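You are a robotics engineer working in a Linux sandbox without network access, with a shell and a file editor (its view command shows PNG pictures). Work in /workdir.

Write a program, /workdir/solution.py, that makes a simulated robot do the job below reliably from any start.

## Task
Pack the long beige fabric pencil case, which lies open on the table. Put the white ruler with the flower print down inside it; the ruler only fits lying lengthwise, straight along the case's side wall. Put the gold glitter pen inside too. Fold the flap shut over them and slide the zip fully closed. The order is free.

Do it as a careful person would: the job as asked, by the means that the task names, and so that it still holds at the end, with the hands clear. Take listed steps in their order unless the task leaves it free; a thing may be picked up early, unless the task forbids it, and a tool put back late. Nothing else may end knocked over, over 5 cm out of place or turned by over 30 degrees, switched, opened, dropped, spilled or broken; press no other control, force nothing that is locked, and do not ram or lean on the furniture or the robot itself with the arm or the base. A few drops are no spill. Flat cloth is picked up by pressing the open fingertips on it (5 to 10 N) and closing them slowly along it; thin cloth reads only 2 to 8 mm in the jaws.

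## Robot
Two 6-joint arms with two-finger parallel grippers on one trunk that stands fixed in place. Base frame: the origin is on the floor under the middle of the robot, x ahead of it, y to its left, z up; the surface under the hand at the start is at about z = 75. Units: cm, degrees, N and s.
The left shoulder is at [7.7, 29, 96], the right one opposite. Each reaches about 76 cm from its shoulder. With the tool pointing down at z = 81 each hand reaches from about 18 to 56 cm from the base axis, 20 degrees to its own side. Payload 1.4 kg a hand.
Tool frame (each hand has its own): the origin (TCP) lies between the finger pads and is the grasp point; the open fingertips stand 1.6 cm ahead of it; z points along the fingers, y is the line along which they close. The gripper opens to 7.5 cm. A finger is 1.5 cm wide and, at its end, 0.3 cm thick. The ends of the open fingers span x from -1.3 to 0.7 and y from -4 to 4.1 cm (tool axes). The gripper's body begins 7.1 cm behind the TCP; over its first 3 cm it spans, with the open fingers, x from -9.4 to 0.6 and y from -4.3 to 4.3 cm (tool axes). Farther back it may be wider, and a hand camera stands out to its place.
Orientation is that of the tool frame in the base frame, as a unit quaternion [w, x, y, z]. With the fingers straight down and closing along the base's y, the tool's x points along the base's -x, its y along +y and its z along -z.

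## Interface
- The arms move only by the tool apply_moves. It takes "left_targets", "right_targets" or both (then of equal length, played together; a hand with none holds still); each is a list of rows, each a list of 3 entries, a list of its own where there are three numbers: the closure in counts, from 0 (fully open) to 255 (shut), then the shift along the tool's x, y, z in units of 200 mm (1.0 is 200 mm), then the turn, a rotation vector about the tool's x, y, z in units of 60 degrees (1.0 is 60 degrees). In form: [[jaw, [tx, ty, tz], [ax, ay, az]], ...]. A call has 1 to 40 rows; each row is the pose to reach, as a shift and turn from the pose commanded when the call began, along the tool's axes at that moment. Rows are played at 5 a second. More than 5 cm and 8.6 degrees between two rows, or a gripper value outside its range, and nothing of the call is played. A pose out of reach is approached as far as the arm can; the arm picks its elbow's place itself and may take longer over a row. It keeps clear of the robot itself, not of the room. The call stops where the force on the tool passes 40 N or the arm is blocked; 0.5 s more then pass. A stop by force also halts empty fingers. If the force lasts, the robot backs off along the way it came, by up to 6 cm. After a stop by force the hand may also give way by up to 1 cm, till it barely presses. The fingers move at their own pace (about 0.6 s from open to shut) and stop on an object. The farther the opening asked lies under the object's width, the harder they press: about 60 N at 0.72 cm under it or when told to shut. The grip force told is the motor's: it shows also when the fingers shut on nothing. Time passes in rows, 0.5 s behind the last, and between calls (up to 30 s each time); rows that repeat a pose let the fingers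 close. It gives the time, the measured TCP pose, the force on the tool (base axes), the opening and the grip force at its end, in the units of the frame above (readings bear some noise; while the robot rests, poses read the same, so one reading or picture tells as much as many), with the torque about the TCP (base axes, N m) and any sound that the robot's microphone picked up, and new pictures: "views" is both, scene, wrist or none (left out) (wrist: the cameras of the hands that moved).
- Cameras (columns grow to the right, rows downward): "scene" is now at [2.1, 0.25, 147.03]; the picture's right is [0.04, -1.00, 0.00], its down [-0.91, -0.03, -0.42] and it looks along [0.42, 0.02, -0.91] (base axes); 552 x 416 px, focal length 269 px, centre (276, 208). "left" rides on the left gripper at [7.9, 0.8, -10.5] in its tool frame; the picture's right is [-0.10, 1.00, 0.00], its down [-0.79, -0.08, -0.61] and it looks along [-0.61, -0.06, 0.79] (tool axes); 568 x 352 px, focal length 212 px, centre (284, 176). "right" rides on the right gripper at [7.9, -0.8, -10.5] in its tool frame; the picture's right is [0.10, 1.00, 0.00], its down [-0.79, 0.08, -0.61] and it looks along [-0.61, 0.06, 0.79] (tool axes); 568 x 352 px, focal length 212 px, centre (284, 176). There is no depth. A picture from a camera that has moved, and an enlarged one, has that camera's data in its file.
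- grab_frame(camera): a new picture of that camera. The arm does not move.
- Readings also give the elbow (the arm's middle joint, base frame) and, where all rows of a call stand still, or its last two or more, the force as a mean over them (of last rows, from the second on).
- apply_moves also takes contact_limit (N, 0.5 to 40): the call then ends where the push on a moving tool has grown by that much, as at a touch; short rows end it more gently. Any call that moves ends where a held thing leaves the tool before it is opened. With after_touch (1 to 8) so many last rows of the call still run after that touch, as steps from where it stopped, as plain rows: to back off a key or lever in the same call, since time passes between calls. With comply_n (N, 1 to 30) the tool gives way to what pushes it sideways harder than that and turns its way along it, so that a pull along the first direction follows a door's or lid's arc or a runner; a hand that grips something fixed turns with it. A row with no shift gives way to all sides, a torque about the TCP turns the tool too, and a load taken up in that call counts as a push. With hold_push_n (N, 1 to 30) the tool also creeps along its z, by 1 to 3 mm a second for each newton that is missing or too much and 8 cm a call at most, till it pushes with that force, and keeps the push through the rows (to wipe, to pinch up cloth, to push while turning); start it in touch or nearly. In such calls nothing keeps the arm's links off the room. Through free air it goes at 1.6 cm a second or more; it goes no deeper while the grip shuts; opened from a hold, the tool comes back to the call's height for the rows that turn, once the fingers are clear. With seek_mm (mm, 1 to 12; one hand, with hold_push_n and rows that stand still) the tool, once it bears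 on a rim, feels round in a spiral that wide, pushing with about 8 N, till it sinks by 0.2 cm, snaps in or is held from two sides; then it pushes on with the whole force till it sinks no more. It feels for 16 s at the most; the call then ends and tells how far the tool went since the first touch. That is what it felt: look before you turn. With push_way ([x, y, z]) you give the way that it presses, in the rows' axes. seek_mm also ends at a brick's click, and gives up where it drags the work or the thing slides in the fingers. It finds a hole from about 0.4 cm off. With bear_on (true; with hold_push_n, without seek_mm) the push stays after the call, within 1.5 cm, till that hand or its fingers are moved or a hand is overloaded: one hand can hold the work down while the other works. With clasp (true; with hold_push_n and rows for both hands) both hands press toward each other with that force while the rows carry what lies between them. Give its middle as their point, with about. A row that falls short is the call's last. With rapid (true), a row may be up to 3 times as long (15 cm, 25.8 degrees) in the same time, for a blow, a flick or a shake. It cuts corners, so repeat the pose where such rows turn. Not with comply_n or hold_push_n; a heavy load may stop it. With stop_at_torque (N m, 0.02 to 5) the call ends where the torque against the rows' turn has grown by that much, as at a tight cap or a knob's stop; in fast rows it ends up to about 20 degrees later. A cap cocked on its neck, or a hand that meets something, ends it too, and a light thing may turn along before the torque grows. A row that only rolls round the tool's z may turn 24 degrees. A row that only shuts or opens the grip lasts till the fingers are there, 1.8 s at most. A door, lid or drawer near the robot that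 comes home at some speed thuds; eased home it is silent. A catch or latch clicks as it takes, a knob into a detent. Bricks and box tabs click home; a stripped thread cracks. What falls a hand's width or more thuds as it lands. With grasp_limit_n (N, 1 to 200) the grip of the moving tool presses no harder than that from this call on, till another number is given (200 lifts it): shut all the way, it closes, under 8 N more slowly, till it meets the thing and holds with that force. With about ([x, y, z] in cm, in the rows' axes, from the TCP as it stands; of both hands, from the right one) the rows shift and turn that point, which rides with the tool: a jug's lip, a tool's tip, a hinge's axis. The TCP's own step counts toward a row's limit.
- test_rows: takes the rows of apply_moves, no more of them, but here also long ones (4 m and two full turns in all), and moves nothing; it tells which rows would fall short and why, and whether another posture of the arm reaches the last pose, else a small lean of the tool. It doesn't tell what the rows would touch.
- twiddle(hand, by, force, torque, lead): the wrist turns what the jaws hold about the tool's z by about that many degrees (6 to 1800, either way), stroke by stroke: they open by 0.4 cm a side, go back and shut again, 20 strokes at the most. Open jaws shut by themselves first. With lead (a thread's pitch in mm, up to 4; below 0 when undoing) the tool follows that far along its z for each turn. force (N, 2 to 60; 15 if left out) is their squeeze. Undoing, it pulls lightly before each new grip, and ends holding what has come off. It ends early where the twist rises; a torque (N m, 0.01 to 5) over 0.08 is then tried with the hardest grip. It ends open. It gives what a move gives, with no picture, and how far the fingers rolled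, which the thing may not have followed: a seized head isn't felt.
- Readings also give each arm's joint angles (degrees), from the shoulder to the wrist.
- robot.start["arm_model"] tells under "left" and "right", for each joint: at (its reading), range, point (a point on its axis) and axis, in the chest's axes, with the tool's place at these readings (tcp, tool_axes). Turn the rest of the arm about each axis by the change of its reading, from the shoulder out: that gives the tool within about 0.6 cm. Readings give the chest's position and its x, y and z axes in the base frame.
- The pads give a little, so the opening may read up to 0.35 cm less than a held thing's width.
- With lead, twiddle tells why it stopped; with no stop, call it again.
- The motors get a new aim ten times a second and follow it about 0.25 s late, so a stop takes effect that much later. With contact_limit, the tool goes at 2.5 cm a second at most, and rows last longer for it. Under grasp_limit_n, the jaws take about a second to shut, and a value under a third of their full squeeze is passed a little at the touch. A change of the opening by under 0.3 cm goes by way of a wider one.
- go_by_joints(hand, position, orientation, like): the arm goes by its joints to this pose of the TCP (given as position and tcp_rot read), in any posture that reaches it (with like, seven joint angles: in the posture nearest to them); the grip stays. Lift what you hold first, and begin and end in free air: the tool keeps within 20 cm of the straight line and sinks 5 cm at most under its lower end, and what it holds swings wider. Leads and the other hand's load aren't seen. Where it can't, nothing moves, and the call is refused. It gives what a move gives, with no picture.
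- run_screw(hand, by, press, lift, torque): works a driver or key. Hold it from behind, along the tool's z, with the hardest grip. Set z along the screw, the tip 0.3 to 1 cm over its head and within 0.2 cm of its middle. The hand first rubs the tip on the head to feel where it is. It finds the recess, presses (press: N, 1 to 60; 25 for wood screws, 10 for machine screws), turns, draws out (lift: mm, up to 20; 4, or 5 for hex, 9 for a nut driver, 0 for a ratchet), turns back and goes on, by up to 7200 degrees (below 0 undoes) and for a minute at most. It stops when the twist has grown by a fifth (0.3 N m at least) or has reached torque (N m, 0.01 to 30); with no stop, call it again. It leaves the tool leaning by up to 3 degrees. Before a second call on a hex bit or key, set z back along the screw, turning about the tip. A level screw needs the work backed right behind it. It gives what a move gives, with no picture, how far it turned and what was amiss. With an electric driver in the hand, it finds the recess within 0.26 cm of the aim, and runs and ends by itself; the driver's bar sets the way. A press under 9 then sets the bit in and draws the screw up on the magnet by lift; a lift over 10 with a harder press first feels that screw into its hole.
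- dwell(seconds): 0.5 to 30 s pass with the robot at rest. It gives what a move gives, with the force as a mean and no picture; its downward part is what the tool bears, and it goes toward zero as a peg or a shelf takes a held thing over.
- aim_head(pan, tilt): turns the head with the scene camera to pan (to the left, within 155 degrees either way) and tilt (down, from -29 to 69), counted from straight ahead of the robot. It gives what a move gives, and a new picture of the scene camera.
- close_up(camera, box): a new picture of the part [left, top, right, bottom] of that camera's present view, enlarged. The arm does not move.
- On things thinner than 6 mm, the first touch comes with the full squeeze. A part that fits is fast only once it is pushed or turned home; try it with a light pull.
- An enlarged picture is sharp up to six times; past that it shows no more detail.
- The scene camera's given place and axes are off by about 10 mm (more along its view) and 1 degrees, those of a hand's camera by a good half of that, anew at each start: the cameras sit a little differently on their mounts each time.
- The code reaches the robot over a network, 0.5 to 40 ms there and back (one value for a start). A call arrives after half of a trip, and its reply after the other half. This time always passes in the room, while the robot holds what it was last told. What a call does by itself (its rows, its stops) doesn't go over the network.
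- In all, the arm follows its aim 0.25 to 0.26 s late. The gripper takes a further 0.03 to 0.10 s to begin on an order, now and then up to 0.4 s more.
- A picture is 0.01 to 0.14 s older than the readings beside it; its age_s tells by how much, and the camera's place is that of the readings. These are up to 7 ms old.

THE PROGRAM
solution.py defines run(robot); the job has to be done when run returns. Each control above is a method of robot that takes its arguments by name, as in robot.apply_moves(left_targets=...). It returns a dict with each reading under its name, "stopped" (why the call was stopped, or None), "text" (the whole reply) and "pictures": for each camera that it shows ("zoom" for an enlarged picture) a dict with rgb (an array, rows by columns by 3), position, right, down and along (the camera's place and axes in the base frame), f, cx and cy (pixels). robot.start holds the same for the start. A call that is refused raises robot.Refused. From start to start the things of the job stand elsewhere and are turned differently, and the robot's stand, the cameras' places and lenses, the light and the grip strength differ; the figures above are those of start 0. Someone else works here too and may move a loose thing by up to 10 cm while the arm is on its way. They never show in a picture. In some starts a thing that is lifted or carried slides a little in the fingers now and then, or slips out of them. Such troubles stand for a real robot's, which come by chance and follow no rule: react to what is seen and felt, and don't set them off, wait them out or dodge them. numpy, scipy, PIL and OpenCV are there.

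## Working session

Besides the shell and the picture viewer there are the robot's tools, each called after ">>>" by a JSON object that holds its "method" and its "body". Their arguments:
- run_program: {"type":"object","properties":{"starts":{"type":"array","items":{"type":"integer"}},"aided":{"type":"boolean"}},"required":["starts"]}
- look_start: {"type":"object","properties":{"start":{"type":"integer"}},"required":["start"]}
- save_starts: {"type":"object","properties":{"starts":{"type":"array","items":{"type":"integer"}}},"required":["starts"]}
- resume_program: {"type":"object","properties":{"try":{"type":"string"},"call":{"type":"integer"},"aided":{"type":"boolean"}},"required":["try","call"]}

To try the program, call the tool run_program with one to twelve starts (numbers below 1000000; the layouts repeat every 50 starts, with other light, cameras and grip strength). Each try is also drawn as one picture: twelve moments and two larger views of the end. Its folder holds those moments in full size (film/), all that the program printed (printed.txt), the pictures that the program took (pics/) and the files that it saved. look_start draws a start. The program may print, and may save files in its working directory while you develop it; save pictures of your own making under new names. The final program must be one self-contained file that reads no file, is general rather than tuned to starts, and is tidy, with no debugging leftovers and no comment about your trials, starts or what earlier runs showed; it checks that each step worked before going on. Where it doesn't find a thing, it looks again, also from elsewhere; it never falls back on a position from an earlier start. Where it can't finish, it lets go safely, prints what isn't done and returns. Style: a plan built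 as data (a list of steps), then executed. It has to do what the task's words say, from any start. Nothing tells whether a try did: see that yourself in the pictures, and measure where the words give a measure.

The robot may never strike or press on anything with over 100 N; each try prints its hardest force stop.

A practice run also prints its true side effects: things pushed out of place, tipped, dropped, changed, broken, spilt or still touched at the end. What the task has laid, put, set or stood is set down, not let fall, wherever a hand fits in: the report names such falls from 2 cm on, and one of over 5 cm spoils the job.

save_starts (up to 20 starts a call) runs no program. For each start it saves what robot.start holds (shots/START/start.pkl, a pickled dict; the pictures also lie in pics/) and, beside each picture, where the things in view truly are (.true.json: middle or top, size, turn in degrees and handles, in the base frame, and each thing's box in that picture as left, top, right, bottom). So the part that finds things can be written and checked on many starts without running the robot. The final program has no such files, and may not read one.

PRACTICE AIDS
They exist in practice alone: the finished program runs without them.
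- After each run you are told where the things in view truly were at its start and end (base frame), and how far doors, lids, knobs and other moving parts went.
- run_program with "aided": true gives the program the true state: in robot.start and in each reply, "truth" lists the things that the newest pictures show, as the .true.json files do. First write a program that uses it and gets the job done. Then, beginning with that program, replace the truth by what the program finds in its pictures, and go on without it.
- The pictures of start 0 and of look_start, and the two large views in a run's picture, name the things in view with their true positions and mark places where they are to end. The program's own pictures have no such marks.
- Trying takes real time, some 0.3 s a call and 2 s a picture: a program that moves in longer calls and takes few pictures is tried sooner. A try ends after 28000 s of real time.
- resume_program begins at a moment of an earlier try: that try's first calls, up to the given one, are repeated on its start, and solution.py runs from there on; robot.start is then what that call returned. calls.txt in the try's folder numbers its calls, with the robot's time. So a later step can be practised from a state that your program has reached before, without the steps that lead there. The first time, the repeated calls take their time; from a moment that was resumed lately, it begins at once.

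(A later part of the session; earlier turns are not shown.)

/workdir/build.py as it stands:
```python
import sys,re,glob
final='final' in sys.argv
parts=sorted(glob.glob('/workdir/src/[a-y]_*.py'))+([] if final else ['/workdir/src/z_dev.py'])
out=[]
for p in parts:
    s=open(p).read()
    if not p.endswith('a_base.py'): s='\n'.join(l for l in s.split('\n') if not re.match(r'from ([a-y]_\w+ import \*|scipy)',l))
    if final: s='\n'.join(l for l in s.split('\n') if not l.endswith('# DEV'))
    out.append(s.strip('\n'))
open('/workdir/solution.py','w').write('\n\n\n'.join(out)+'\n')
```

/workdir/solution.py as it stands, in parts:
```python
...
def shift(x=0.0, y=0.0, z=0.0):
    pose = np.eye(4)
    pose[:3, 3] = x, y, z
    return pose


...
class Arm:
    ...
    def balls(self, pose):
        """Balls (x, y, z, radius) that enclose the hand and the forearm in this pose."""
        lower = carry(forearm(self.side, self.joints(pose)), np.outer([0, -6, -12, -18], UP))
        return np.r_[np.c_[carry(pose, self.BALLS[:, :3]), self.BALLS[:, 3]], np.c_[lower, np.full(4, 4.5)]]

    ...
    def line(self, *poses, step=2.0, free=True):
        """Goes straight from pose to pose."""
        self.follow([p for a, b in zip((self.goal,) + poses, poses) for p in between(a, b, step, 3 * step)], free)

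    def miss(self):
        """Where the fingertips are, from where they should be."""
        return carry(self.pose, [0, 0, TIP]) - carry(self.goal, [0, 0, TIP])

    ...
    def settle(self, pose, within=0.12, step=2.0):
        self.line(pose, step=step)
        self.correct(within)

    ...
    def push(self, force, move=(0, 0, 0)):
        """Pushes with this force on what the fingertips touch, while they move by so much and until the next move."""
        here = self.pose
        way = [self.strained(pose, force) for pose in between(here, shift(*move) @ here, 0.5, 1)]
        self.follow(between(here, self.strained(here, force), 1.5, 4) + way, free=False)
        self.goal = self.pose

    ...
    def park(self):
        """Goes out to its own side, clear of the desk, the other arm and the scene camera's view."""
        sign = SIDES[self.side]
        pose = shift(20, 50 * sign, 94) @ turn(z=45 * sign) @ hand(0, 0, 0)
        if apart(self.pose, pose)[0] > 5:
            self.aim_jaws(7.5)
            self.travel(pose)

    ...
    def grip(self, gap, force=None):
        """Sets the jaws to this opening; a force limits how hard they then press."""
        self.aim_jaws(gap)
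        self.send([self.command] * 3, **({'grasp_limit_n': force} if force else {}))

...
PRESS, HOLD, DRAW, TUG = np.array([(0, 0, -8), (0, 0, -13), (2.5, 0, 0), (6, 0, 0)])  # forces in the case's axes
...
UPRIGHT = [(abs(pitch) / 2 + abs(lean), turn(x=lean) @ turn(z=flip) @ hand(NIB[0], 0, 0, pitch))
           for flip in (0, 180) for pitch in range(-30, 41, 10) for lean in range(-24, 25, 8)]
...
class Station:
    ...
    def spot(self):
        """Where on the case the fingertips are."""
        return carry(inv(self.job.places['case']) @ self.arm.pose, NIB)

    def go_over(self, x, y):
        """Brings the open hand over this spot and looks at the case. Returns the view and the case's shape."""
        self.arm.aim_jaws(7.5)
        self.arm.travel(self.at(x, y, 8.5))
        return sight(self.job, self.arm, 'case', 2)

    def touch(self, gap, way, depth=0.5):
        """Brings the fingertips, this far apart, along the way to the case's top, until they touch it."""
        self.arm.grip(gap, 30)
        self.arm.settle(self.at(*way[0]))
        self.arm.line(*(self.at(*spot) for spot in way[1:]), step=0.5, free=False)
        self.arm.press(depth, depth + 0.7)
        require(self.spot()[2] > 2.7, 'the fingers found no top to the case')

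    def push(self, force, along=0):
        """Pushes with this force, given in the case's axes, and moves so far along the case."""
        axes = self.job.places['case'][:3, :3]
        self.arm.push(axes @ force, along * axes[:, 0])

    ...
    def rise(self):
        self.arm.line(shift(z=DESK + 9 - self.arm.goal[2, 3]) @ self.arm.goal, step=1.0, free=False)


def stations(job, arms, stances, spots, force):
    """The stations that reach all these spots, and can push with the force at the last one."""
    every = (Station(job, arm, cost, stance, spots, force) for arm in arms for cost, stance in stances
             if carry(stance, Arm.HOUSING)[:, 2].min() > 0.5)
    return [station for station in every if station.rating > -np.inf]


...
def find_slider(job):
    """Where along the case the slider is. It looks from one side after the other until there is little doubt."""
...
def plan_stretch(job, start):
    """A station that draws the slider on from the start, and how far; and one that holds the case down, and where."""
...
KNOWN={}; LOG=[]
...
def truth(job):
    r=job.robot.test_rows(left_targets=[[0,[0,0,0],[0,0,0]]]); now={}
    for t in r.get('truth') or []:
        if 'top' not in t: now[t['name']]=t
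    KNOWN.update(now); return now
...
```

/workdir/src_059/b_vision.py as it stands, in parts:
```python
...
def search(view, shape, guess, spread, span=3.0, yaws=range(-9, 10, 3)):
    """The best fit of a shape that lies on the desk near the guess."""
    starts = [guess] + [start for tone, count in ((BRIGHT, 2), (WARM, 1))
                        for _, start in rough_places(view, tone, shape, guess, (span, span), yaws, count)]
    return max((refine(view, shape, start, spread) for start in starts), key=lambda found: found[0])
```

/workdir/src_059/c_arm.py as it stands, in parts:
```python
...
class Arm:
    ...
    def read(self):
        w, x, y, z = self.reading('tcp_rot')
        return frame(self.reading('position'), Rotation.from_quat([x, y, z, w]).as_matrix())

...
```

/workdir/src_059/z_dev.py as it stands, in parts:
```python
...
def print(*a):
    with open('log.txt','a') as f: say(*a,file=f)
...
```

```bash
cd /workdir && python - <<'E'
import glob,re
for f in sorted(glob.glob('runs/0[3-6]*_start*/log.txt')):
    L=open(f).read().split('\n'); on=False; m=0; tr=0
    for l in L:
        if l.startswith('stretch'): on=True
        if on:
            g=re.search(r'flap (-?[\d.]+)',l)
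            if g: m=max(m,float(g.group(1)))
            if l.startswith('Trying to close'): tr+=1
    if tr or m>3: print(f[5:-8],'troubles',tr,'max flap',m)
E
```

```text
031_start168 troubles 2 max flap 0
031_start182 troubles 0 max flap 3.6
032_start208 troubles 1 max flap 0
033_start209 troubles 2 max flap 0
033_start223 troubles 1 max flap 0
034_start226 troubles 2 max flap 0
034_start230 troubles 1 max flap 0
034_start241 troubles 2 max flap 0
035_start234 troubles 1 max flap 18.5
036_start246 troubles 8 max flap 104.9
039_start308 troubles 2 max flap 0
040_start370 troubles 6 max flap 0
040_start386 troubles 1 max flap 0.6
042_start520 troubles 5 max flap 0.4
042_start541 troubles 3 max flap 0
042_start570 troubles 2 max flap 0
043_start530 troubles 0 max flap 20.0
043_start670 troubles 3 max flap 0
058_start1421 troubles 1 max flap 0
061_start1416 troubles 16 max flap 59.2
061_start1420 troubles 3 max flap 0.3
```

```bash
cd /workdir && cat > t80.py <<'E'
import glob,re,sys,numpy as np
rows=[]
for f in sorted(glob.glob(sys.argv[1]+'/log.txt')):
    if int(f[5:8])<int(sys.argv[2]): continue
    lean=None
    for l in open(f):
        if l.startswith('stretch'):
            g=re.search(r'stretch (\S+) .*?lean (\S+) (\S+) cam (\S+)\]',l); st=float(g.group(1)); lean=(float(g.group(2)),float(g.group(3)))
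        g=re.search(r'pinched \[\s*(\S+)\s+(\S+)\s+(\S+)\s*\] from (\S+) . gap (\S+)',l)
        if g:
            c=re.search(r'case \[\s*(\S+)\s+(\S+)\s+(\S+)\s*\]',l)
            x,y,z,z0,gap=map(float,g.groups()); cz=float(c.group(3)) if c else np.nan
            rows.append((f[5:-8],st,lean[0],lean[1],x-st,y,z,z0,gap,cz))
A=np.array([r[1:] for r in rows]); ok=(A[:,7]>.2)&(A[:,7]<.8)
print(len(A),'pinches',(~ok).sum(),'missed')
for s in (0,8,16,24):
    m=abs(abs(A[:,2])-s)<3
    if m.any(): print('lean',s,m.sum(),'missed',(m&~ok).sum(),'z0 ok %.2f+-%.2f'%(A[m&ok,6].mean(),A[m&ok,6].std()),'rise %.2f+-%.2f'%((A[m&ok,5]-A[m&ok,6]).mean(),(A[m&ok,5]-A[m&ok,6]).std()))
print(np.percentile(A[ok,6],[1,5,25,50,75,95,99]))
for r,o in zip(rows,ok):
    if not o: print(r[0],np.round(r[1:],2))
E
python t80.py 'runs/0[3-6]*_start*' 39
```

```text
218 pinches 27 missed
lean 0 127 missed 10 z0 ok 3.85+-0.16 rise 0.17+-0.08
lean 8 46 missed 8 z0 ok 3.94+-0.17 rise 0.03+-0.08
lean 16 23 missed 2 z0 ok 4.21+-0.17 rise -0.06+-0.04
lean 24 22 missed 7 z0 ok 4.09+-0.13 rise -0.11+-0.05
[3.517 3.645 3.795 3.9   4.06  4.3   4.443]
040_start370 [-6.    0.   24.    0.18 -0.25  4.21  4.03  0.    0.03]
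040_start370 [-7.2   0.   24.   -0.18 -0.68  4.65  4.02  0.    0.11]
040_start370 [-6.9   0.   24.    0.13 -0.29  4.48  4.04  0.    0.05]
042_start520 [-7.    0.   24.    0.1   0.19  4.03  4.55  0.   -0.06]
042_start541 [ -7.2  -20.     0.     0.1    0.23   4.37   3.92   0.    -0.37]
042_start541 [ -1.9   41.   -16.    -0.2   -0.75   3.94   4.23   0.    -0.7 ]
042_start541 [ -1.9   41.   -16.    -0.23   0.15   4.36   4.21   0.    -0.66]
042_start570 [-7.10e+00  0.00e+00  2.40e+01 -1.60e-01 -3.10e-01  4.49e+00  4.54e+00
  0.00e+00  2.00e-02]
043_start670 [-7.30e+00  0.00e+00  2.40e+01  4.00e-02 -2.70e-01  4.56e+00  4.27e+00
  1.00e-02  7.00e-02]
058_start1421 [ 0.3  -0.   -8.   -0.05  0.05  4.66  4.22  0.    0.1 ]
061_start1416 [ 0.7  -0.   -8.    0.04  0.14  4.54  4.25  0.01  0.12]
061_start1416 [ 0.6  -0.   -8.   -0.05 -0.08  4.18  4.    0.04 -0.07]
061_start1416 [ 5.2  -0.   -8.    0.09 -0.08  4.2   4.27  0.01  0.03]
061_start1416 [ 8.4  -0.   -8.    0.07  0.2   3.52  3.28  0.    0.01]
061_start1416 [ 8.3  -0.   -8.    0.12  0.19  3.47  3.26  0.    0.02]
061_start1416 [ 8.4  -0.   -0.    0.17  0.    3.57  3.41  0.01 -0.03]
061_start1416 [ 8.4  -0.   -0.   -0.02 -0.03  4.02  4.1   0.01 -0.03]
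061_start1416 [ 8.4  -0.   -0.   -0.17 -0.12  3.52  3.43  0.   -0.03]
061_start1416 [ 8.4  -0.   -8.    0.04  0.41  3.49  3.27  0.    0.  ]
061_start1416 [ 8.3  -0.   -8.    0.05  0.3   3.49  3.27  0.   -0.  ]
061_start1416 [ 8.4  -0.   -0.    0.07  0.17  4.74  4.23  0.   -0.05]
061_start1416 [ 8.4  -0.   -0.   -0.14 -0.42  3.47  3.95  0.   -0.03]
061_start1416 [ 8.4  -0.   -0.    0.16  0.21  4.48  4.39  0.01 -0.02]
061_start1416 [ 8.3  -0.   -0.    0.08  0.06  3.72  3.43  0.   -0.03]
061_start1416 [ 8.3  -0.   -0.    0.04  0.06  3.52  3.46  0.   -0.05]
061_start1416 [ 8.4  -0.   -0.    0.05 -0.05  4.28  4.45  0.   -0.07]
061_start1420 [-5.7   0.   24.   -0.04 -0.5   4.54  3.97  0.   -0.04]
```

```bash
cd /workdir && cat > exp_pinch.py <<'E'


def pinches(job):
    def true_x():
        truth(job); return 8.55 - KNOWN['pencil case zip']['now']
    x = find_slider(job)
    drawer, end, holder, hold = plan_stretch(job, x)
    arm = drawer.arm
    arm.park()
    holder.go_over(hold, 0)
    holder.touch(0, [(hold, 0, 5.3), (hold, 0, 3.7)])
    holder.push(HOLD)
    b = holder.arm.balls(holder.arm.pose)
    cands = []
    for s in stations(job, [arm], UPRIGHT, [(x, 0, 8.5), (x, 0, 4)], DRAW):
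        a = np.vstack([arm.balls(p) for p in s.poses])
        if (cdist(a[:, :3], b[:, :3]) - a[:, 3:] - b[:, 3]).min() > 0.7 and s.stance[0, 0] * drawer.stance[0, 0] > 0: cands.append(s)
    chosen = []
    for lo, hi in ((0, 0.2), (0.25, 0.5)):
        c = [s for s in cands if lo <= abs(s.stance[2, 1]) < hi]
        if c: chosen.append(max(c, key=lambda s: s.rating + 70 * abs(s.stance[2, 1])))
    rng = np.random.default_rng(0)
    for drawer in chosen:
        way = np.sign(drawer.stance[0, 0])
        grid = list(itertools.product((-0.3, 0, 0.3, 0.6, 0.9, 1.2), (0, 0.3)))
        for n, k in enumerate(rng.permutation(len(grid))):
            dx, dz = grid[k]
            try:
                if n % 2 == 0: drawer.go_over(x + 4 if way > 0 else x, 0)
                x = true_x(); start = x + way * dx
                slant = abs(drawer.stance[2, 1])
                drawer.touch(2.0, [(start, 0, 5.3), (start, 0, 3.7)], 0.45 + slant)
                z0 = drawer.spot()[2]
                arm.settle(shift(z=arm.miss()[2] + 0.13 - slant + dz) @ arm.goal, 0.07)
                p = drawer.spot()
                try: arm.grip(0)
                except Trouble: holder.push(HOLD)
                g, q, g2 = arm.gap, drawer.spot(), 0
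                if 0.2 < g < 0.8:
                    try:
                        drawer.push(-1.3 * TUG); drawer.push(0 * TUG); g2 = arm.gap
                    except Trouble: holder.push(HOLD)
                print('PINCH', round(np.degrees(np.arcsin(slant))), way, dx, dz, *np.round([way * (p[0] - x), p[1], z0, p[2], q[1], q[2], g, g2], 2))
                arm.grip(2.2)
                arm.goal = arm.pose; arm.line(shift(z=1.8) @ arm.goal, step=1.0, free=False)
            except Trouble as t:
                print('PINCHTROUBLE', t); holder.push(HOLD); arm.grip(2.2); drawer.rise()
        drawer.rise()
    holder.rise()


PLAN = PLAN[:2] + [PLAN[4], ('pinches', pinches, 1), PLAN[-1]]
E
python build.py; cat exp_pinch.py >> solution.py; python -c "import solution"
```

```text
(no output)
```

>>> {"method": "run_program", "body": {"starts": [1416,1420,1421,541,1404,1436], "aided": true}}

```text
start 1416: the program ran to its end; ended at 523 s after 470 calls; force stops 0; side effects: none; picture: runs/062_start1416/film.png
truly, at the start (base frame, cm): floral ruler middle [28.5, 24.1, 75.1], turned -58.0 degrees; pencil case top [36.2, 6.5, 75.3], turned -32.0 degrees; glitter pen middle [42.1, -9.3, 75.6], turned -173.0 degrees; pencil case flap middle [34.5, 3.8, 78.9], turned to 110.0 degrees (shut 0.0, open 110.0); pencil case zip middle [29.8, 10.5, 79.5], slid to 16.0 (shut 0.0, open 16.0); pencil case middle [36.2, 6.5, 77.0], turned -32.0 degrees; key ring middle [45.4, 0.3, 76.9], turned to -0.2 degrees (shut -5.0, open 110.0); zebra bookmark middle [58.3, -17.2, 76.5], turned -90.0 degrees; bird bookmark middle [60.2, -11.6, 76.5], turned -90.0 degrees; tape dispenser middle [66.0, 11.5, 78.6], turned -4.0 degrees; wrapped notebook middle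 [62.4, -15.1, 75.8], turned -90.0 degrees; rubber stamp middle [55.0, 44.0, 78.9], turned -90.0 degrees
truly, at the end (base frame, cm): floral ruler middle [28.5, 24.1, 75.1], turned -58.0 degrees; pencil case top [34.7, 6.0, 75.3], turned -26.0 degrees; glitter pen middle [42.1, -9.3, 75.6], turned -173.0 degrees; pencil case flap middle [34.1, 4.9, 78.7], turned to -0.0 degrees (shut 0.0, open 110.0); pencil case zip middle [27.9, 9.4, 79.5], slid to 16.0 (shut 0.0, open 16.0); clear sticky note pack middle [56.7, -58.0, 75.2], turned -90.0 degrees; bear sticky note pack middle [57.6, -38.0, 75.2], turned -90.0 degrees; cat index tab pack middle [59.6, -45.7, 75.2], turned -89.0 degrees
truly, parts that move: pencil case flap turns from 0 (shut) to 110 (open) degrees: 110 at the start, -0 to 110 on the way, -0 at the end; pencil case zip slides from 0 (shut) to 160 (open) mm: 160 at the start, 158.2 to 160 on the way, 160 at the end; key ring turns from -5 (shut) to 110 (open) degrees: -0.2 at the start, -5 to -0.2 on the way, -5 at the end; stapler arm turns from 0 (shut) to 9 (open) degrees: -0 at the start, -0 to -0 on the way, -0 at the end; pen button slides from 0 (shut) to 4 (open) mm: -0 at the start, -0 to -0 on the way, -0 at the end; letter scale tare button slides from 0 (shut) to 2 (open) mm: -0 at the start, -0 to -0 on the way, -0 at the end

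start 1420: the program ran to its end; ended at 384 s after 337 calls; force stops 0; side effects: none; picture: runs/062_start1420/film.png
truly, at the start (base frame, cm): floral ruler middle [48.3, 28.2, 75.1], turned 105.0 degrees; pencil case top [47.6, 15.6, 75.3], turned 125.0 degrees; glitter pen middle [42.3, -17.8, 75.6], turned -12.0 degrees; pencil case flap middle [50.2, 17.4, 78.9], turned to 110.0 degrees (shut 0.0, open 110.0); key ring middle [41.5, 24.8, 76.9], turned to -0.2 degrees (shut -5.0, open 110.0); pen button middle [35.1, -16.2, 75.5], slid to -0.0 (shut 0.0, open 0.4); pencil case middle [47.6, 15.6, 77.0], turned 125.0 degrees; rubber stamp middle [60.0, 49.0, 78.9], turned -90.0 degrees; zebra bookmark middle [63.3, -12.2, 76.5], turned -90.0 degrees; bird bookmark middle [65.2, -6.6, 76.5], turned -90.0 degrees
truly, at the end (base frame, cm): floral ruler middle [48.3, 28.2, 75.1], turned 105.0 degrees; pencil case top [46.7, 13.1, 75.3], turned 132.0 degrees; glitter pen middle [42.3, -17.8, 75.6], turned -12.0 degrees; pencil case flap middle [47.6, 13.9, 78.7], turned to -0.0 degrees (shut 0.0, open 110.0); pencil case zip middle [51.7, 7.4, 79.5], slid to 15.97 (shut 0.0, open 16.0); key ring middle [39.6, 21.4, 76.7], turned to -5.0 degrees (shut -5.0, open 110.0); rubber stamp middle [60.0, 49.0, 78.9], turned -90.0 degrees; pen button middle [35.1, -16.2, 75.5], slid to -0.0 (shut 0.0, open 0.4)
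truly, parts that move: pencil case flap turns from 0 (shut) to 110 (open) degrees: 110 at the start, -0 to 110 on the way, -0 at the end; key ring turns from -5 (shut) to 110 (open) degrees: -0.2 at the start, -5 to -0.2 on the way, -5 at the end; pen button slides from 0 (shut) to 4 (open) mm: -0 at the start, -0 to -0 on the way, -0 at the end; pencil case zip slides from 0 (shut) to 160 (open) mm: 160 at the start, 159.7 to 160 on the way, 159.7 at the end; stapler arm turns from 0 (shut) to 9 (open) degrees: -0 at the start, -0 to -0 on the way, -0 at the end; letter scale tare button slides from 0 (shut) to 2 (open) mm: -0 at the start, -0 to -0 on the way, -0 at the end
[363] pinches: the right arm stopped short: stopped in row 8 (right hand): the arm was blocked (hand on something o

start 1421: the program ran to its end; ended at 522 s after 481 calls; force stops 0; side effects: none; picture: runs/062_start1421/film.png
truly, at the start (base frame, cm): floral ruler middle [35.8, 31.1, 75.1], turned 6.0 degrees; pencil case top [44.0, 5.8, 75.3], turned -52.0 degrees; glitter pen middle [33.9, -0.4, 75.6], turned -96.0 degrees; pencil case flap middle [41.5, 3.8, 78.9], turned to 110.0 degrees (shut 0.0, open 110.0); pencil case zip middle [39.3, 11.8, 79.5], slid to 16.0 (shut 0.0, open 16.0); pencil case middle [44.0, 5.8, 77.0], turned -52.0 degrees; key ring middle [50.6, -3.1, 76.9], turned to -0.2 degrees (shut -5.0, open 110.0); zebra bookmark middle [63.3, -12.1, 76.5], turned -90.0 degrees; bird bookmark middle [65.2, -6.5, 76.5], turned -90.0 degrees
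truly, at the end (base frame, cm): pencil case top [44.1, 6.7, 75.3], turned -58.0 degrees; glitter pen middle [33.9, -0.4, 75.6], turned -96.0 degrees; pencil case flap middle [43.0, 6.0, 78.7], turned to -0.0 degrees (shut 0.0, open 110.0); pencil case zip middle [40.1, 13.1, 79.5], slid to 15.95 (shut 0.0, open 16.0)
truly, parts that move: pencil case flap turns from 0 (shut) to 110 (open) degrees: 110 at the start, -0 to 110 on the way, -0 at the end; pencil case zip slides from 0 (shut) to 160 (open) mm: 160 at the start, 158.8 to 160 on the way, 159.5 at the end; key ring turns from -5 (shut) to 110 (open) degrees: -0.2 at the start, -5 to -0.2 on the way, -5 at the end; pen button slides from 0 (shut) to 4 (open) mm: -0 at the start, -0 to -0 on the way, -0 at the end; letter scale tare button slides from 0 (shut) to 2 (open) mm: -0 at the start, -0 to -0 on the way, -0 at the end

start 541: the program ran to its end; ended at 511 s after 491 calls; force stops 0; side effects: none; picture: runs/062_start541/film.png
truly, at the start (base frame, cm): floral ruler middle [37.5, 15.3, 75.1], turned -34.0 degrees; pencil case top [55.0, 5.0, 75.3], turned -90.0 degrees; glitter pen middle [45.6, -11.4, 75.6], turned 25.0 degrees; pencil case flap middle [51.8, 5.0, 78.9], turned to 110.0 degrees (shut 0.0, open 110.0); key ring middle [54.6, -6.1, 76.9], turned to -0.2 degrees (shut -5.0, open 110.0); pencil case middle [55.0, 5.0, 77.0], turned -90.0 degrees; zebra bookmark middle [68.3, -12.1, 76.5], turned -90.0 degrees; bird bookmark middle [70.2, -6.5, 76.5], turned -90.0 degrees; wrapped craft mat middle [68.1, -23.9, 75.1], turned -91.0 degrees
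truly, at the end (base frame, cm): floral ruler middle [37.5, 15.3, 75.1], turned -34.0 degrees; pencil case top [56.0, 4.9, 75.3], turned -101.0 degrees; pencil case flap middle [54.9, 5.1, 78.7], turned to 0.1 degrees (shut 0.0, open 110.0); pencil case zip middle [57.3, 11.0, 79.5], slid to 14.7 (shut 0.0, open 16.0)
truly, parts that move: pencil case flap turns from 0 (shut) to 110 (open) degrees: 110 at the start, -0 to 110 on the way, 0.1 at the end; key ring turns from -5 (shut) to 110 (open) degrees: -0.2 at the start, -5 to -0.2 on the way, -5 at the end; pencil case zip slides from 0 (shut) to 160 (open) mm: 160 at the start, 147 to 160 on the way, 147 at the end; pen button slides from 0 (shut) to 4 (open) mm: -0 at the start, -0 to -0 on the way, -0 at the end

start 1404: the program ran to its end; ended at 498 s after 458 calls; force stops 0; side effects: none; picture: runs/062_start1404/film.png
truly, at the start (base frame, cm): floral ruler middle [29.7, 19.5, 75.1], turned 79.0 degrees; pencil case top [41.5, -11.4, 75.3], turned 45.0 degrees; glitter pen middle [35.9, -28.4, 75.6], turned 124.0 degrees; pencil case flap middle [43.8, -13.6, 78.9], turned to 110.0 degrees (shut 0.0, open 110.0); pencil case zip middle [36.2, -16.8, 79.5], slid to 16.0 (shut 0.0, open 16.0); pencil case middle [41.5, -11.4, 77.0], turned 45.0 degrees; key ring middle [49.5, -3.7, 76.9], turned to -0.2 degrees (shut -5.0, open 110.0); zebra bookmark middle [58.3, -22.2, 76.5], turned -90.0 degrees; wrapped craft mat middle [58.1, -33.9, 75.1], turned -91.0 degrees; bird bookmark middle [60.2, -16.6, 76.5], turned -90.0 degrees; bear sticky note pack middle [57.6, -43.0, 75.2], turned -90.0 degrees; wrapped notebook middle [62.4, -20.1, 75.8], turned -90.0 degrees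; pencil middle [64.2, -28.4, 75.4], turned -180.0 degrees; glue tape roller middle [64.8, -33.3, 75.7], turned -90.0 degrees; tape dispenser middle [66.0, 6.5, 78.6], turned -4.0 degrees
truly, at the end (base frame, cm): pencil case top [42.1, -12.5, 75.3], turned 52.0 degrees; glitter pen middle [35.9, -28.4, 75.6], turned 124.0 degrees; pencil case flap middle [43.0, -13.2, 78.7], turned to 0.8 degrees (shut 0.0, open 110.0); pencil case zip middle [37.4, -18.4, 79.5], slid to 15.92 (shut 0.0, open 16.0); pen button middle [40.0, -34.5, 75.5], slid to -0.0 (shut 0.0, open 0.4); clear sticky note pack middle [56.7, -63.0, 75.2], turned -90.0 degrees; bear sticky note pack middle [57.6, -43.0, 75.2], turned -90.0 degrees
truly, parts that move: pencil case flap turns from 0 (shut) to 110 (open) degrees: 110 at the start, -0 to 110 on the way, 0.8 at the end; pencil case zip slides from 0 (shut) to 160 (open) mm: 160 at the start, 159.2 to 160 on the way, 159.2 at the end; key ring turns from -5 (shut) to 110 (open) degrees: -0.2 at the start, -5 to -0.2 on the way, -5 at the end; stapler arm turns from 0 (shut) to 9 (open) degrees: -0 at the start, -0 to -0 on the way, -0 at the end; pen button slides from 0 (shut) to 4 (open) mm: -0 at the start, -0 to -0 on the way, -0 at the end

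start 1436: the program ran to its end; ended at 136 s after 81 calls; force stops 0; side effects: none; picture: runs/062_start1436/film.png
truly, at the start (base frame, cm): floral ruler middle [41.9, 24.0, 75.1], turned -31.0 degrees; pencil case top [51.7, 3.9, 75.3], turned 177.0 degrees; glitter pen middle [44.9, -9.1, 75.6], turned 109.0 degrees; pencil case flap middle [51.9, 7.1, 78.9], turned to 110.0 degrees (shut 0.0, open 110.0); key ring middle [40.6, 4.9, 76.9], turned to -0.2 degrees (shut -5.0, open 110.0); pencil case middle [51.7, 3.9, 77.0], turned 177.0 degrees; zebra bookmark middle [68.3, -17.2, 76.5], turned -90.0 degrees
truly, at the end (base frame, cm): pencil case top [51.5, 3.9, 75.3], turned 177.0 degrees; glitter pen middle [44.9, -9.1, 75.6], turned 109.0 degrees; pencil case flap middle [51.6, 5.2, 78.7], turned to 0.4 degrees (shut 0.0, open 110.0); pencil case zip middle [59.1, 3.5, 79.5], slid to 16.0 (shut 0.0, open 16.0)
truly, parts that move: pencil case flap turns from 0 (shut) to 110 (open) degrees: 110 at the start, -0 to 110 on the way, 0.4 at the end; key ring turns from -5 (shut) to 110 (open) degrees: -0.2 at the start, -1 to -0.2 on the way, -1 at the end; pencil case zip slides from 0 (shut) to 160 (open) mm: 160 at the start, 160 to 160 on the way, 160 at the end; pen button slides from 0 (shut) to 4 (open) mm: -0 at the start, -0 to -0 on the way, -0 at the end
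[123] pinches: the right arm stopped short: stopped in row 7 (right hand): the arm was blocked (hand on something o
```

```bash
cd /workdir && cat > t81.py <<'E'
import glob,sys,numpy as np
for f in sorted(glob.glob(sys.argv[1]+'/log.txt')):
    A=np.array([list(map(float,l.split()[1:])) for l in open(f) if l.startswith('PINCH ')])
    print(f, sum(l.startswith('PINCHT') for l in open(f)))
    if not len(A): continue
    for s in np.unique(A[:,0]):
        for dz in np.unique(A[:,3]):
            B=A[(A[:,0]==s)&(A[:,3]==dz)]; B=B[B[:,2].argsort()]
            print(f' lean {s:2.0f} dz {dz}',' | '.join(f"{b[4]:5.2f} z{b[7]:.2f}{b[9]-b[7]:+.2f} {'MISS' if b[10]<.2 else 'slip' if b[11]<.2 else 'ok  '}" for b in B))
E
python t81.py 'runs/062*'; grep -B3 -A12 'blocked' runs/062_start1436/sends.txt | cut -c1-220 | head -24; grep stretch runs/062_start1436/log.txt runs/061_start1436/log.txt
```

```text
runs/062_start1404/log.txt 0
 lean  8 dz 0.0 -0.31 z4.09-0.05 ok   | -0.00 z4.07-0.03 ok   |  0.26 z4.09-0.08 ok   |  0.58 z4.02+0.03 ok   |  0.93 z4.02-0.08 ok   |  1.14 z4.06-0.03 ok  
 lean  8 dz 0.3 -0.27 z4.35+0.32 MISS |  0.03 z4.38+0.00 ok   |  0.36 z4.35+0.04 ok   |  0.78 z4.41+0.05 ok   |  0.94 z4.37-0.02 ok   |  1.10 z4.39+0.41 MISS
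 lean 24 dz 0.0 -0.09 z4.15+0.19 MISS | -0.17 z4.23+0.11 MISS |  0.36 z4.23+0.16 MISS |  0.66 z4.17+0.16 MISS |  0.94 z4.17+0.13 MISS |  1.26 z4.25-0.16 ok  
 lean 24 dz 0.3 -0.22 z4.22+0.06 MISS |  0.02 z4.24+0.09 MISS |  0.23 z4.34+0.22 MISS |  0.62 z4.25+0.07 MISS |  1.13 z4.29+0.12 MISS |  1.14 z4.24+0.13 MISS
runs/062_start1416/log.txt 0
 lean  8 dz 0.0 -0.26 z3.95-0.02 ok   |  0.05 z3.97-0.05 ok   |  0.22 z3.99-0.08 ok   |  0.57 z3.97-0.01 ok   |  0.82 z3.98-0.03 ok   |  1.19 z3.96+0.01 ok  
 lean  8 dz 0.3 -0.31 z4.29-0.01 ok   | -0.00 z4.26+0.08 ok   |  0.30 z4.20-0.05 ok   |  0.59 z4.25+0.11 ok   |  1.06 z4.14+0.10 ok   |  0.98 z4.30-0.08 ok  
 lean 24 dz 0.0 -0.17 z4.10-0.22 ok   |  0.12 z4.14-0.14 ok   |  0.27 z4.16-0.16 ok   |  0.63 z4.10-0.11 ok   |  0.83 z4.07-0.13 ok   |  1.20 z4.20-0.19 ok  
 lean 24 dz 0.3 -0.36 z4.14-0.10 ok   | -0.05 z4.13+0.02 slip |  0.33 z4.23-0.05 ok   |  0.57 z4.23+0.18 MISS |  1.14 z4.29+0.18 MISS |  1.10 z4.15+0.14 MISS
runs/062_start1420/log.txt 1
 lean  8 dz 0.0 -0.33 z3.80+0.00 ok   |  0.02 z3.94-0.03 ok   |  0.32 z3.78-0.02 ok   |  0.64 z3.75-0.06 ok   |  0.93 z4.02-0.04 ok   |  1.10 z4.07-0.12 ok  
 lean  8 dz 0.3 -0.47 z4.34+0.00 MISS |  0.11 z3.88-0.07 ok   |  0.39 z3.81-0.03 ok   |  0.64 z4.07-0.01 ok   |  0.72 z4.23+0.01 ok   |  1.06 z4.25+0.05 MISS
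 lean 24 dz 0.0  1.46 z4.04-0.09 ok  
 lean 24 dz 0.3 
runs/062_start1421/log.txt 0
 lean  8 dz 0.0 -0.32 z3.96-0.01 ok   | -0.01 z4.05-0.01 ok   |  0.34 z4.00+0.05 ok   |  0.63 z3.97-0.06 ok   |  0.93 z3.95-0.06 ok   |  1.20 z3.96-0.01 ok  
 lean  8 dz 0.3 -0.40 z4.21+0.01 ok   | -0.02 z4.24+0.06 ok   |  0.37 z4.17-0.05 ok   |  0.59 z4.24+0.03 ok   |  0.85 z4.29+0.01 ok   |  1.37 z4.18+0.01 ok  
 lean 24 dz 0.0 -0.11 z4.19+0.18 MISS | -0.11 z4.27-0.19 ok   |  0.27 z4.23+0.17 MISS |  0.67 z4.26+0.12 MISS |  0.94 z4.23+0.08 MISS |  1.14 z4.26+0.15 MISS
 lean 24 dz 0.3 -0.32 z4.36+0.03 MISS | -0.15 z4.33+0.12 MISS |  0.50 z4.38+0.09 MISS |  0.45 z4.35+0.15 MISS |  1.29 z4.32+0.11 MISS |  1.13 z4.25+0.10 MISS
runs/062_start1436/log.txt 0
runs/062_start541/log.txt 0
 lean  8 dz 0.0 -0.25 z3.84-0.07 ok   |  0.06 z3.66+0.02 ok   |  0.24 z3.74-0.04 ok   |  0.58 z3.74-0.01 ok   |  0.85 z3.72+0.03 ok   |  1.16 z3.72-0.02 ok  
 lean  8 dz 0.3 -0.26 z4.32+0.11 MISS | -0.01 z4.00+0.02 ok   |  0.34 z4.21-0.02 ok   |  0.64 z4.55-0.02 MISS |  0.93 z4.53-0.24 MISS |  1.24 z4.01+0.41 MISS
 lean 24 dz 0.0 -0.24 z3.96+0.18 MISS | -0.04 z3.98+0.24 MISS |  0.35 z3.94+0.24 MISS |  0.66 z3.94+0.19 MISS |  1.00 z4.04+0.18 MISS |  1.28 z3.98-0.05 ok  
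 lean 24 dz 0.3 -0.28 z3.92+0.11 MISS |  0.01 z4.10-0.06 MISS |  0.28 z4.05+0.08 MISS |  0.59 z4.02+0.08 MISS |  0.89 z4.00+0.11 MISS |  1.16 z4.00+0.26 MISS
chest axes: [[1.0, 0.0, 0.0], [0.0, 1.0, 0.0], [0.0, 0.0, 1.0]]
head pan, tilt: [0.0, 62.0]
stops so far: 1
stopped in row 7 (right hand): the arm was blocked (hand on something outside); the commanded pose is now the measured one
125.0 l n1 cmd [ 52.3   3.3 105.9  71.3  -1.6  -7.6] lag [-0.3 -0.5  0.4 -0.1  0.4  0.1] off [0.2 0.5] z 95.95 F [3.0, 1.8, 0.2] J [-52.6, 3.6, 0.0, 105.6, 71.3, 88.0, -7.8]
126.3 r n3 cmd [ 34.3  45.6 124.2 -47.4   5.3 -84. ] lag [ 0.1 -0.   0.2 -0.5 -0.1 -0. ] off [0.1 0.3] z 78.33 F [0.5, 1.2, 0.5] J [34.2, 45.6, 0.0, 124.0, -46.8, 84.5, 83.9]
127.8 r n5 cmd [ 33.1  35.7 136.5 -49.8   6.5 -83.3] lag [-0.2 -0.4  0.7 -2.5  0.8 -0.2] off [0.9 2.3] z 80.13 F [2.0, 4.1, -5.5] J [33.3, 36.1, 0.0, 135.7, -47.2, 84.2, 82.9]
128.5 r n1 cmd [ 33.1  33.  136.7 -46.8   6.5 -83.8] lag [-0.2  0.   0.4 -2.3  0.7 -0.8] off [0.7 2.1] z 81.35 F [1.7, 1.5, -3.2] J [33.3, 33.0, 0.0, 136.3, -44.5, 84.2, 83.0]
133.2 r n20 cmd [-55.5   4.9 105.4  74.7  -0.9   5.6] lag [-2.1  1.8  1.5 -2.3  1.7  2.3] off [1.5 2.1] z 97.30 F [-2.5, 5.0, -3.3] J [-53.4, 3.1, 0.0, 103.9, 76.9, 92.5, -3.3]
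runs/062_start1436/log.txt:stretch -7.3 0.5 hold 7.6 room 1.6 left -6 [lean 30 -8 cam 5] holder -7 [lean 50 50 cam -42]
runs/061_start1436/log.txt:stretch -7.2 0.5 hold 7.6 room 1.4 left -11 [lean 31 -16 cam 9] holder 2 [lean 34 45 cam -38]
runs/061_start1436/log.txt:stretch 0.1 9.0 hold -4.5 room 2.4 right -11 [lean 31 16 cam -9] holder 10 [lean 17 -43 cam 5]
```

```bash
cd /workdir && for r in 062_start1436 061_start1420; do grep -E '^[0-9]|^stopped' runs/$r/sends.txt | grep -B4 -m1 'blocked' | cut -c1-200; done
python - <<'E'
s=open('/workdir/exp_pinch.py').read()
s=s.replace("((0, 0.2), (0.25, 0.5))","((0, 0.1), (0.2, 0.33), (0.35, 0.5))").replace("itertools.product((-0.3, 0, 0.3, 0.6, 0.9, 1.2), (0, 0.3))","itertools.product((0.25, 0.55), (-1.0, -0.6, -0.3, 0))")
open('/workdir/exp_pinch.py','w').write(s)
E
python build.py; cat exp_pinch.py >> solution.py; python -c "import solution"
```

```text
118.7 r n2 cmd [ 34.5  42.1 123.7 -40.8   5.4 -84.3] lag [ 0.2  0.4 -0.3 -0.5 -0.4 -0.1] off [0.2 0.5] z 79.44 F [-2.2, -1.4, 3.0] J [34.2, 41.7, 0.0, 124.0, -40.2, 84.3, 84.2]
120.1 r n4 cmd [ 34.5  45.4 123.3 -43.6   5.2 -83.9] lag [ 0.2  0.6 -0.4 -0.3 -0.3  0.4] off [0.3 0.5] z 78.02 F [-0.8, -1.6, 2.9] J [34.3, 44.7, 0.0, 123.7, -43.2, 84.3, 84.1]
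120.8 r n1 cmd [ 34.5  45.9 123.2 -44.    5.2 -83.6] lag [ 0.1  0.7 -0.2 -0.2 -0.2  0.4] off [0.5 0.5] z 77.98 F [-3.4, -3.1, 4.7] J [34.3, 45.1, 0.0, 123.4, -43.7, 84.5, 84.0]
123.2 r n7 cmd [ 34.5  49.  126.1 -35.1   3.7 -81.8] lag [ 0.2  3.4  1.9 12.3 -1.6  2.2] off [ 9.6 17.6] z 78.41 F [0.7, 0.5, -0.3] J [34.3, 45.6, 0.0, 124.2, -47.3, 84.6, 84.0]
stopped in row 7 (right hand): the arm was blocked (hand on something outside); the commanded pose is now the measured one
245.3 r n1 cmd [ 66.   59.7  76.   -7.7 -26.7  70.5] lag [ 0.4 -1.1  0.6 -0.1 -0.6 -0.2] off [0.9 0.8] z 81.37 F [-0.3, -3.2, -1.8] J [65.5, 60.8, 0.0, 75.5, -7.5, 116.0, -70.7]
246.0 r n1 cmd [ 66.   59.6  75.4  -7.7 -26.7  71. ] lag [ 0.3 -1.2  0.4 -0.2 -0.4  0.2] off [1.1 0.9] z 81.72 F [-1.6, -2.1, -1.4] J [65.6, 60.8, 0.0, 74.9, -7.4, 116.3, -70.8]
247.3 r n4 cmd [ 65.9  62.8  75.5 -10.1 -26.1  71. ] lag [ 0.2  0.8 -0.2  0.  -0.   0. ] off [0.7 0.6] z 80.55 F [-1.2, -2.8, 2.3] J [65.7, 62.1, 0.0, 75.6, -9.9, 116.1, -70.9]
249.9 r n8 cmd [ 66.   66.7  79.7  -2.6 -22.5  68.8] lag [ 0.3  4.6  2.7 11.2  4.1 -2.7] off [11.1 18. ] z 80.86 F [-0.7, 1.0, 0.1] J [65.7, 62.1, 0.0, 77.0, -13.7, 116.5, -71.4]
stopped in row 8 (right hand): the arm was blocked (hand on something outside); the commanded pose is now the measured one
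```

>>> {"method": "run_program", "body": {"starts": [1416,1421,541,1404], "aided": true}}

```text
start 1416: the program ran to its end; ended at 565 s after 518 calls; force stops 0; side effects: none; picture: runs/063_start1416/film.png
truly, at the start (base frame, cm): floral ruler middle [28.5, 24.1, 75.1], turned -58.0 degrees; pencil case top [36.2, 6.5, 75.3], turned -32.0 degrees; glitter pen middle [42.1, -9.3, 75.6], turned -173.0 degrees; pencil case flap middle [34.5, 3.8, 78.9], turned to 110.0 degrees (shut 0.0, open 110.0); pencil case zip middle [29.8, 10.5, 79.5], slid to 16.0 (shut 0.0, open 16.0); pencil case middle [36.2, 6.5, 77.0], turned -32.0 degrees; key ring middle [45.4, 0.3, 76.9], turned to -0.2 degrees (shut -5.0, open 110.0); zebra bookmark middle [58.3, -17.2, 76.5], turned -90.0 degrees; bird bookmark middle [60.2, -11.6, 76.5], turned -90.0 degrees; tape dispenser middle [66.0, 11.5, 78.6], turned -4.0 degrees; wrapped notebook middle [62.4, -15.1, 75.8], turned -90.0 degrees; rubber stamp middle [55.0, 44.0, 78.9], turned -90.0 degrees
truly, at the end (base frame, cm): floral ruler middle [28.5, 24.1, 75.1], turned -58.0 degrees; pencil case top [35.0, 6.6, 75.3], turned -31.0 degrees; glitter pen middle [42.1, -9.3, 75.6], turned -173.0 degrees; pencil case flap middle [34.3, 5.6, 78.7], turned to -0.0 degrees (shut 0.0, open 110.0); pencil case zip middle [28.6, 10.6, 79.5], slid to 15.95 (shut 0.0, open 16.0); clear sticky note pack middle [56.7, -58.0, 75.2], turned -90.0 degrees; bear sticky note pack middle [57.6, -38.0, 75.2], turned -90.0 degrees; cat index tab pack middle [59.6, -45.7, 75.2], turned -89.0 degrees
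truly, parts that move: pencil case flap turns from 0 (shut) to 110 (open) degrees: 110 at the start, 0 to 110 on the way, -0 at the end; pencil case zip slides from 0 (shut) to 160 (open) mm: 160 at the start, 159.5 to 160 on the way, 159.5 at the end; key ring turns from -5 (shut) to 110 (open) degrees: -0.2 at the start, -5 to -0.2 on the way, -5 at the end; stapler arm turns from 0 (shut) to 9 (open) degrees: -0 at the start, -0 to -0 on the way, -0 at the end; pen button slides from 0 (shut) to 4 (open) mm: -0 at the start, -0 to -0 on the way, -0 at the end; letter scale tare button slides from 0 (shut) to 2 (open) mm: -0 at the start, -0 to -0 on the way, -0 at the end

start 1421: the program ran to its end; ended at 546 s after 509 calls; force stops 0; side effects: none; picture: runs/063_start1421/film.png
truly, at the start (base frame, cm): floral ruler middle [35.8, 31.1, 75.1], turned 6.0 degrees; pencil case top [44.0, 5.8, 75.3], turned -52.0 degrees; glitter pen middle [33.9, -0.4, 75.6], turned -96.0 degrees; pencil case flap middle [41.5, 3.8, 78.9], turned to 110.0 degrees (shut 0.0, open 110.0); pencil case zip middle [39.3, 11.8, 79.5], slid to 16.0 (shut 0.0, open 16.0); pencil case middle [44.0, 5.8, 77.0], turned -52.0 degrees; key ring middle [50.6, -3.1, 76.9], turned to -0.2 degrees (shut -5.0, open 110.0); zebra bookmark middle [63.3, -12.1, 76.5], turned -90.0 degrees; bird bookmark middle [65.2, -6.5, 76.5], turned -90.0 degrees
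truly, at the end (base frame, cm): pencil case top [45.4, 6.8, 75.3], turned -62.0 degrees; glitter pen middle [33.9, -0.4, 75.6], turned -96.0 degrees; pencil case flap middle [44.3, 6.2, 78.7], turned to -0.0 degrees (shut 0.0, open 110.0); pencil case zip middle [42.0, 13.4, 79.5], slid to 15.88 (shut 0.0, open 16.0)
truly, parts that move: pencil case flap turns from 0 (shut) to 110 (open) degrees: 110 at the start, -0 to 110 on the way, -0 at the end; pencil case zip slides from 0 (shut) to 160 (open) mm: 160 at the start, 158.8 to 160 on the way, 158.8 at the end; key ring turns from -5 (shut) to 110 (open) degrees: -0.2 at the start, -5 to -0.2 on the way, -5 at the end; pen button slides from 0 (shut) to 4 (open) mm: -0 at the start, -0 to -0 on the way, -0 at the end; letter scale tare button slides from 0 (shut) to 2 (open) mm: -0 at the start, -0 to -0 on the way, -0 at the end

start 541: the program ran to its end; ended at 552 s after 517 calls; force stops 0; side effects: none; picture: runs/063_start541/film.png
truly, at the start (base frame, cm): floral ruler middle [37.5, 15.3, 75.1], turned -34.0 degrees; pencil case top [55.0, 5.0, 75.3], turned -90.0 degrees; glitter pen middle [45.6, -11.4, 75.6], turned 25.0 degrees; pencil case flap middle [51.8, 5.0, 78.9], turned to 110.0 degrees (shut 0.0, open 110.0); key ring middle [54.6, -6.1, 76.9], turned to -0.2 degrees (shut -5.0, open 110.0); pencil case middle [55.0, 5.0, 77.0], turned -90.0 degrees; zebra bookmark middle [68.3, -12.1, 76.5], turned -90.0 degrees; bird bookmark middle [70.2, -6.5, 76.5], turned -90.0 degrees; wrapped craft mat middle [68.1, -23.9, 75.1], turned -91.0 degrees
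truly, at the end (base frame, cm): floral ruler middle [37.5, 15.3, 75.1], turned -34.0 degrees; pencil case top [56.7, 4.7, 75.3], turned -106.0 degrees; pencil case flap middle [55.5, 5.1, 78.7], turned to -0.0 degrees (shut 0.0, open 110.0); pencil case zip middle [58.8, 12.0, 79.5], slid to 16.0 (shut 0.0, open 16.0)
truly, parts that move: pencil case flap turns from 0 (shut) to 110 (open) degrees: 110 at the start, -0 to 110 on the way, -0 at the end; key ring turns from -5 (shut) to 110 (open) degrees: -0.2 at the start, -5 to -0.2 on the way, -5 at the end; pencil case zip slides from 0 (shut) to 160 (open) mm: 160 at the start, 156.9 to 160 on the way, 160 at the end; pen button slides from 0 (shut) to 4 (open) mm: -0 at the start, -0 to -0 on the way, -0 at the end

start 1404: the program ran to its end; ended at 552 s after 514 calls; force stops 0; side effects: none; picture: runs/063_start1404/film.png
truly, at the start (base frame, cm): floral ruler middle [29.7, 19.5, 75.1], turned 79.0 degrees; pencil case top [41.5, -11.4, 75.3], turned 45.0 degrees; glitter pen middle [35.9, -28.4, 75.6], turned 124.0 degrees; pencil case flap middle [43.8, -13.6, 78.9], turned to 110.0 degrees (shut 0.0, open 110.0); pencil case zip middle [36.2, -16.8, 79.5], slid to 16.0 (shut 0.0, open 16.0); pencil case middle [41.5, -11.4, 77.0], turned 45.0 degrees; key ring middle [49.5, -3.7, 76.9], turned to -0.2 degrees (shut -5.0, open 110.0); zebra bookmark middle [58.3, -22.2, 76.5], turned -90.0 degrees; wrapped craft mat middle [58.1, -33.9, 75.1], turned -91.0 degrees; bird bookmark middle [60.2, -16.6, 76.5], turned -90.0 degrees; bear sticky note pack middle [57.6, -43.0, 75.2], turned -90.0 degrees; wrapped notebook middle [62.4, -20.1, 75.8], turned -90.0 degrees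; pencil middle [64.2, -28.4, 75.4], turned -180.0 degrees; glue tape roller middle [64.8, -33.3, 75.7], turned -90.0 degrees; tape dispenser middle [66.0, 6.5, 78.6], turned -4.0 degrees
truly, at the end (base frame, cm): pencil case top [41.9, -12.8, 75.3], turned 57.0 degrees; glitter pen middle [35.9, -28.4, 75.6], turned 124.0 degrees; pencil case flap middle [42.9, -13.5, 78.7], turned to 0.2 degrees (shut 0.0, open 110.0); pencil case zip middle [37.7, -19.1, 79.5], slid to 16.0 (shut 0.0, open 16.0); pen button middle [40.0, -34.5, 75.5], slid to -0.0 (shut 0.0, open 0.4); bear sticky note pack middle [57.6, -43.0, 75.2], turned -90.0 degrees; clear sticky note pack middle [56.7, -63.0, 75.2], turned -90.0 degrees
truly, parts that move: pencil case flap turns from 0 (shut) to 110 (open) degrees: 110 at the start, -0 to 110 on the way, 0.2 at the end; pencil case zip slides from 0 (shut) to 160 (open) mm: 160 at the start, 159.5 to 160 on the way, 160 at the end; key ring turns from -5 (shut) to 110 (open) degrees: -0.2 at the start, -5 to -0.2 on the way, -5 at the end; stapler arm turns from 0 (shut) to 9 (open) degrees: -0 at the start, -0 to -0 on the way, -0 at the end; pen button slides from 0 (shut) to 4 (open) mm: -0 at the start, -0 to -0 on the way, -0 at the end
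```

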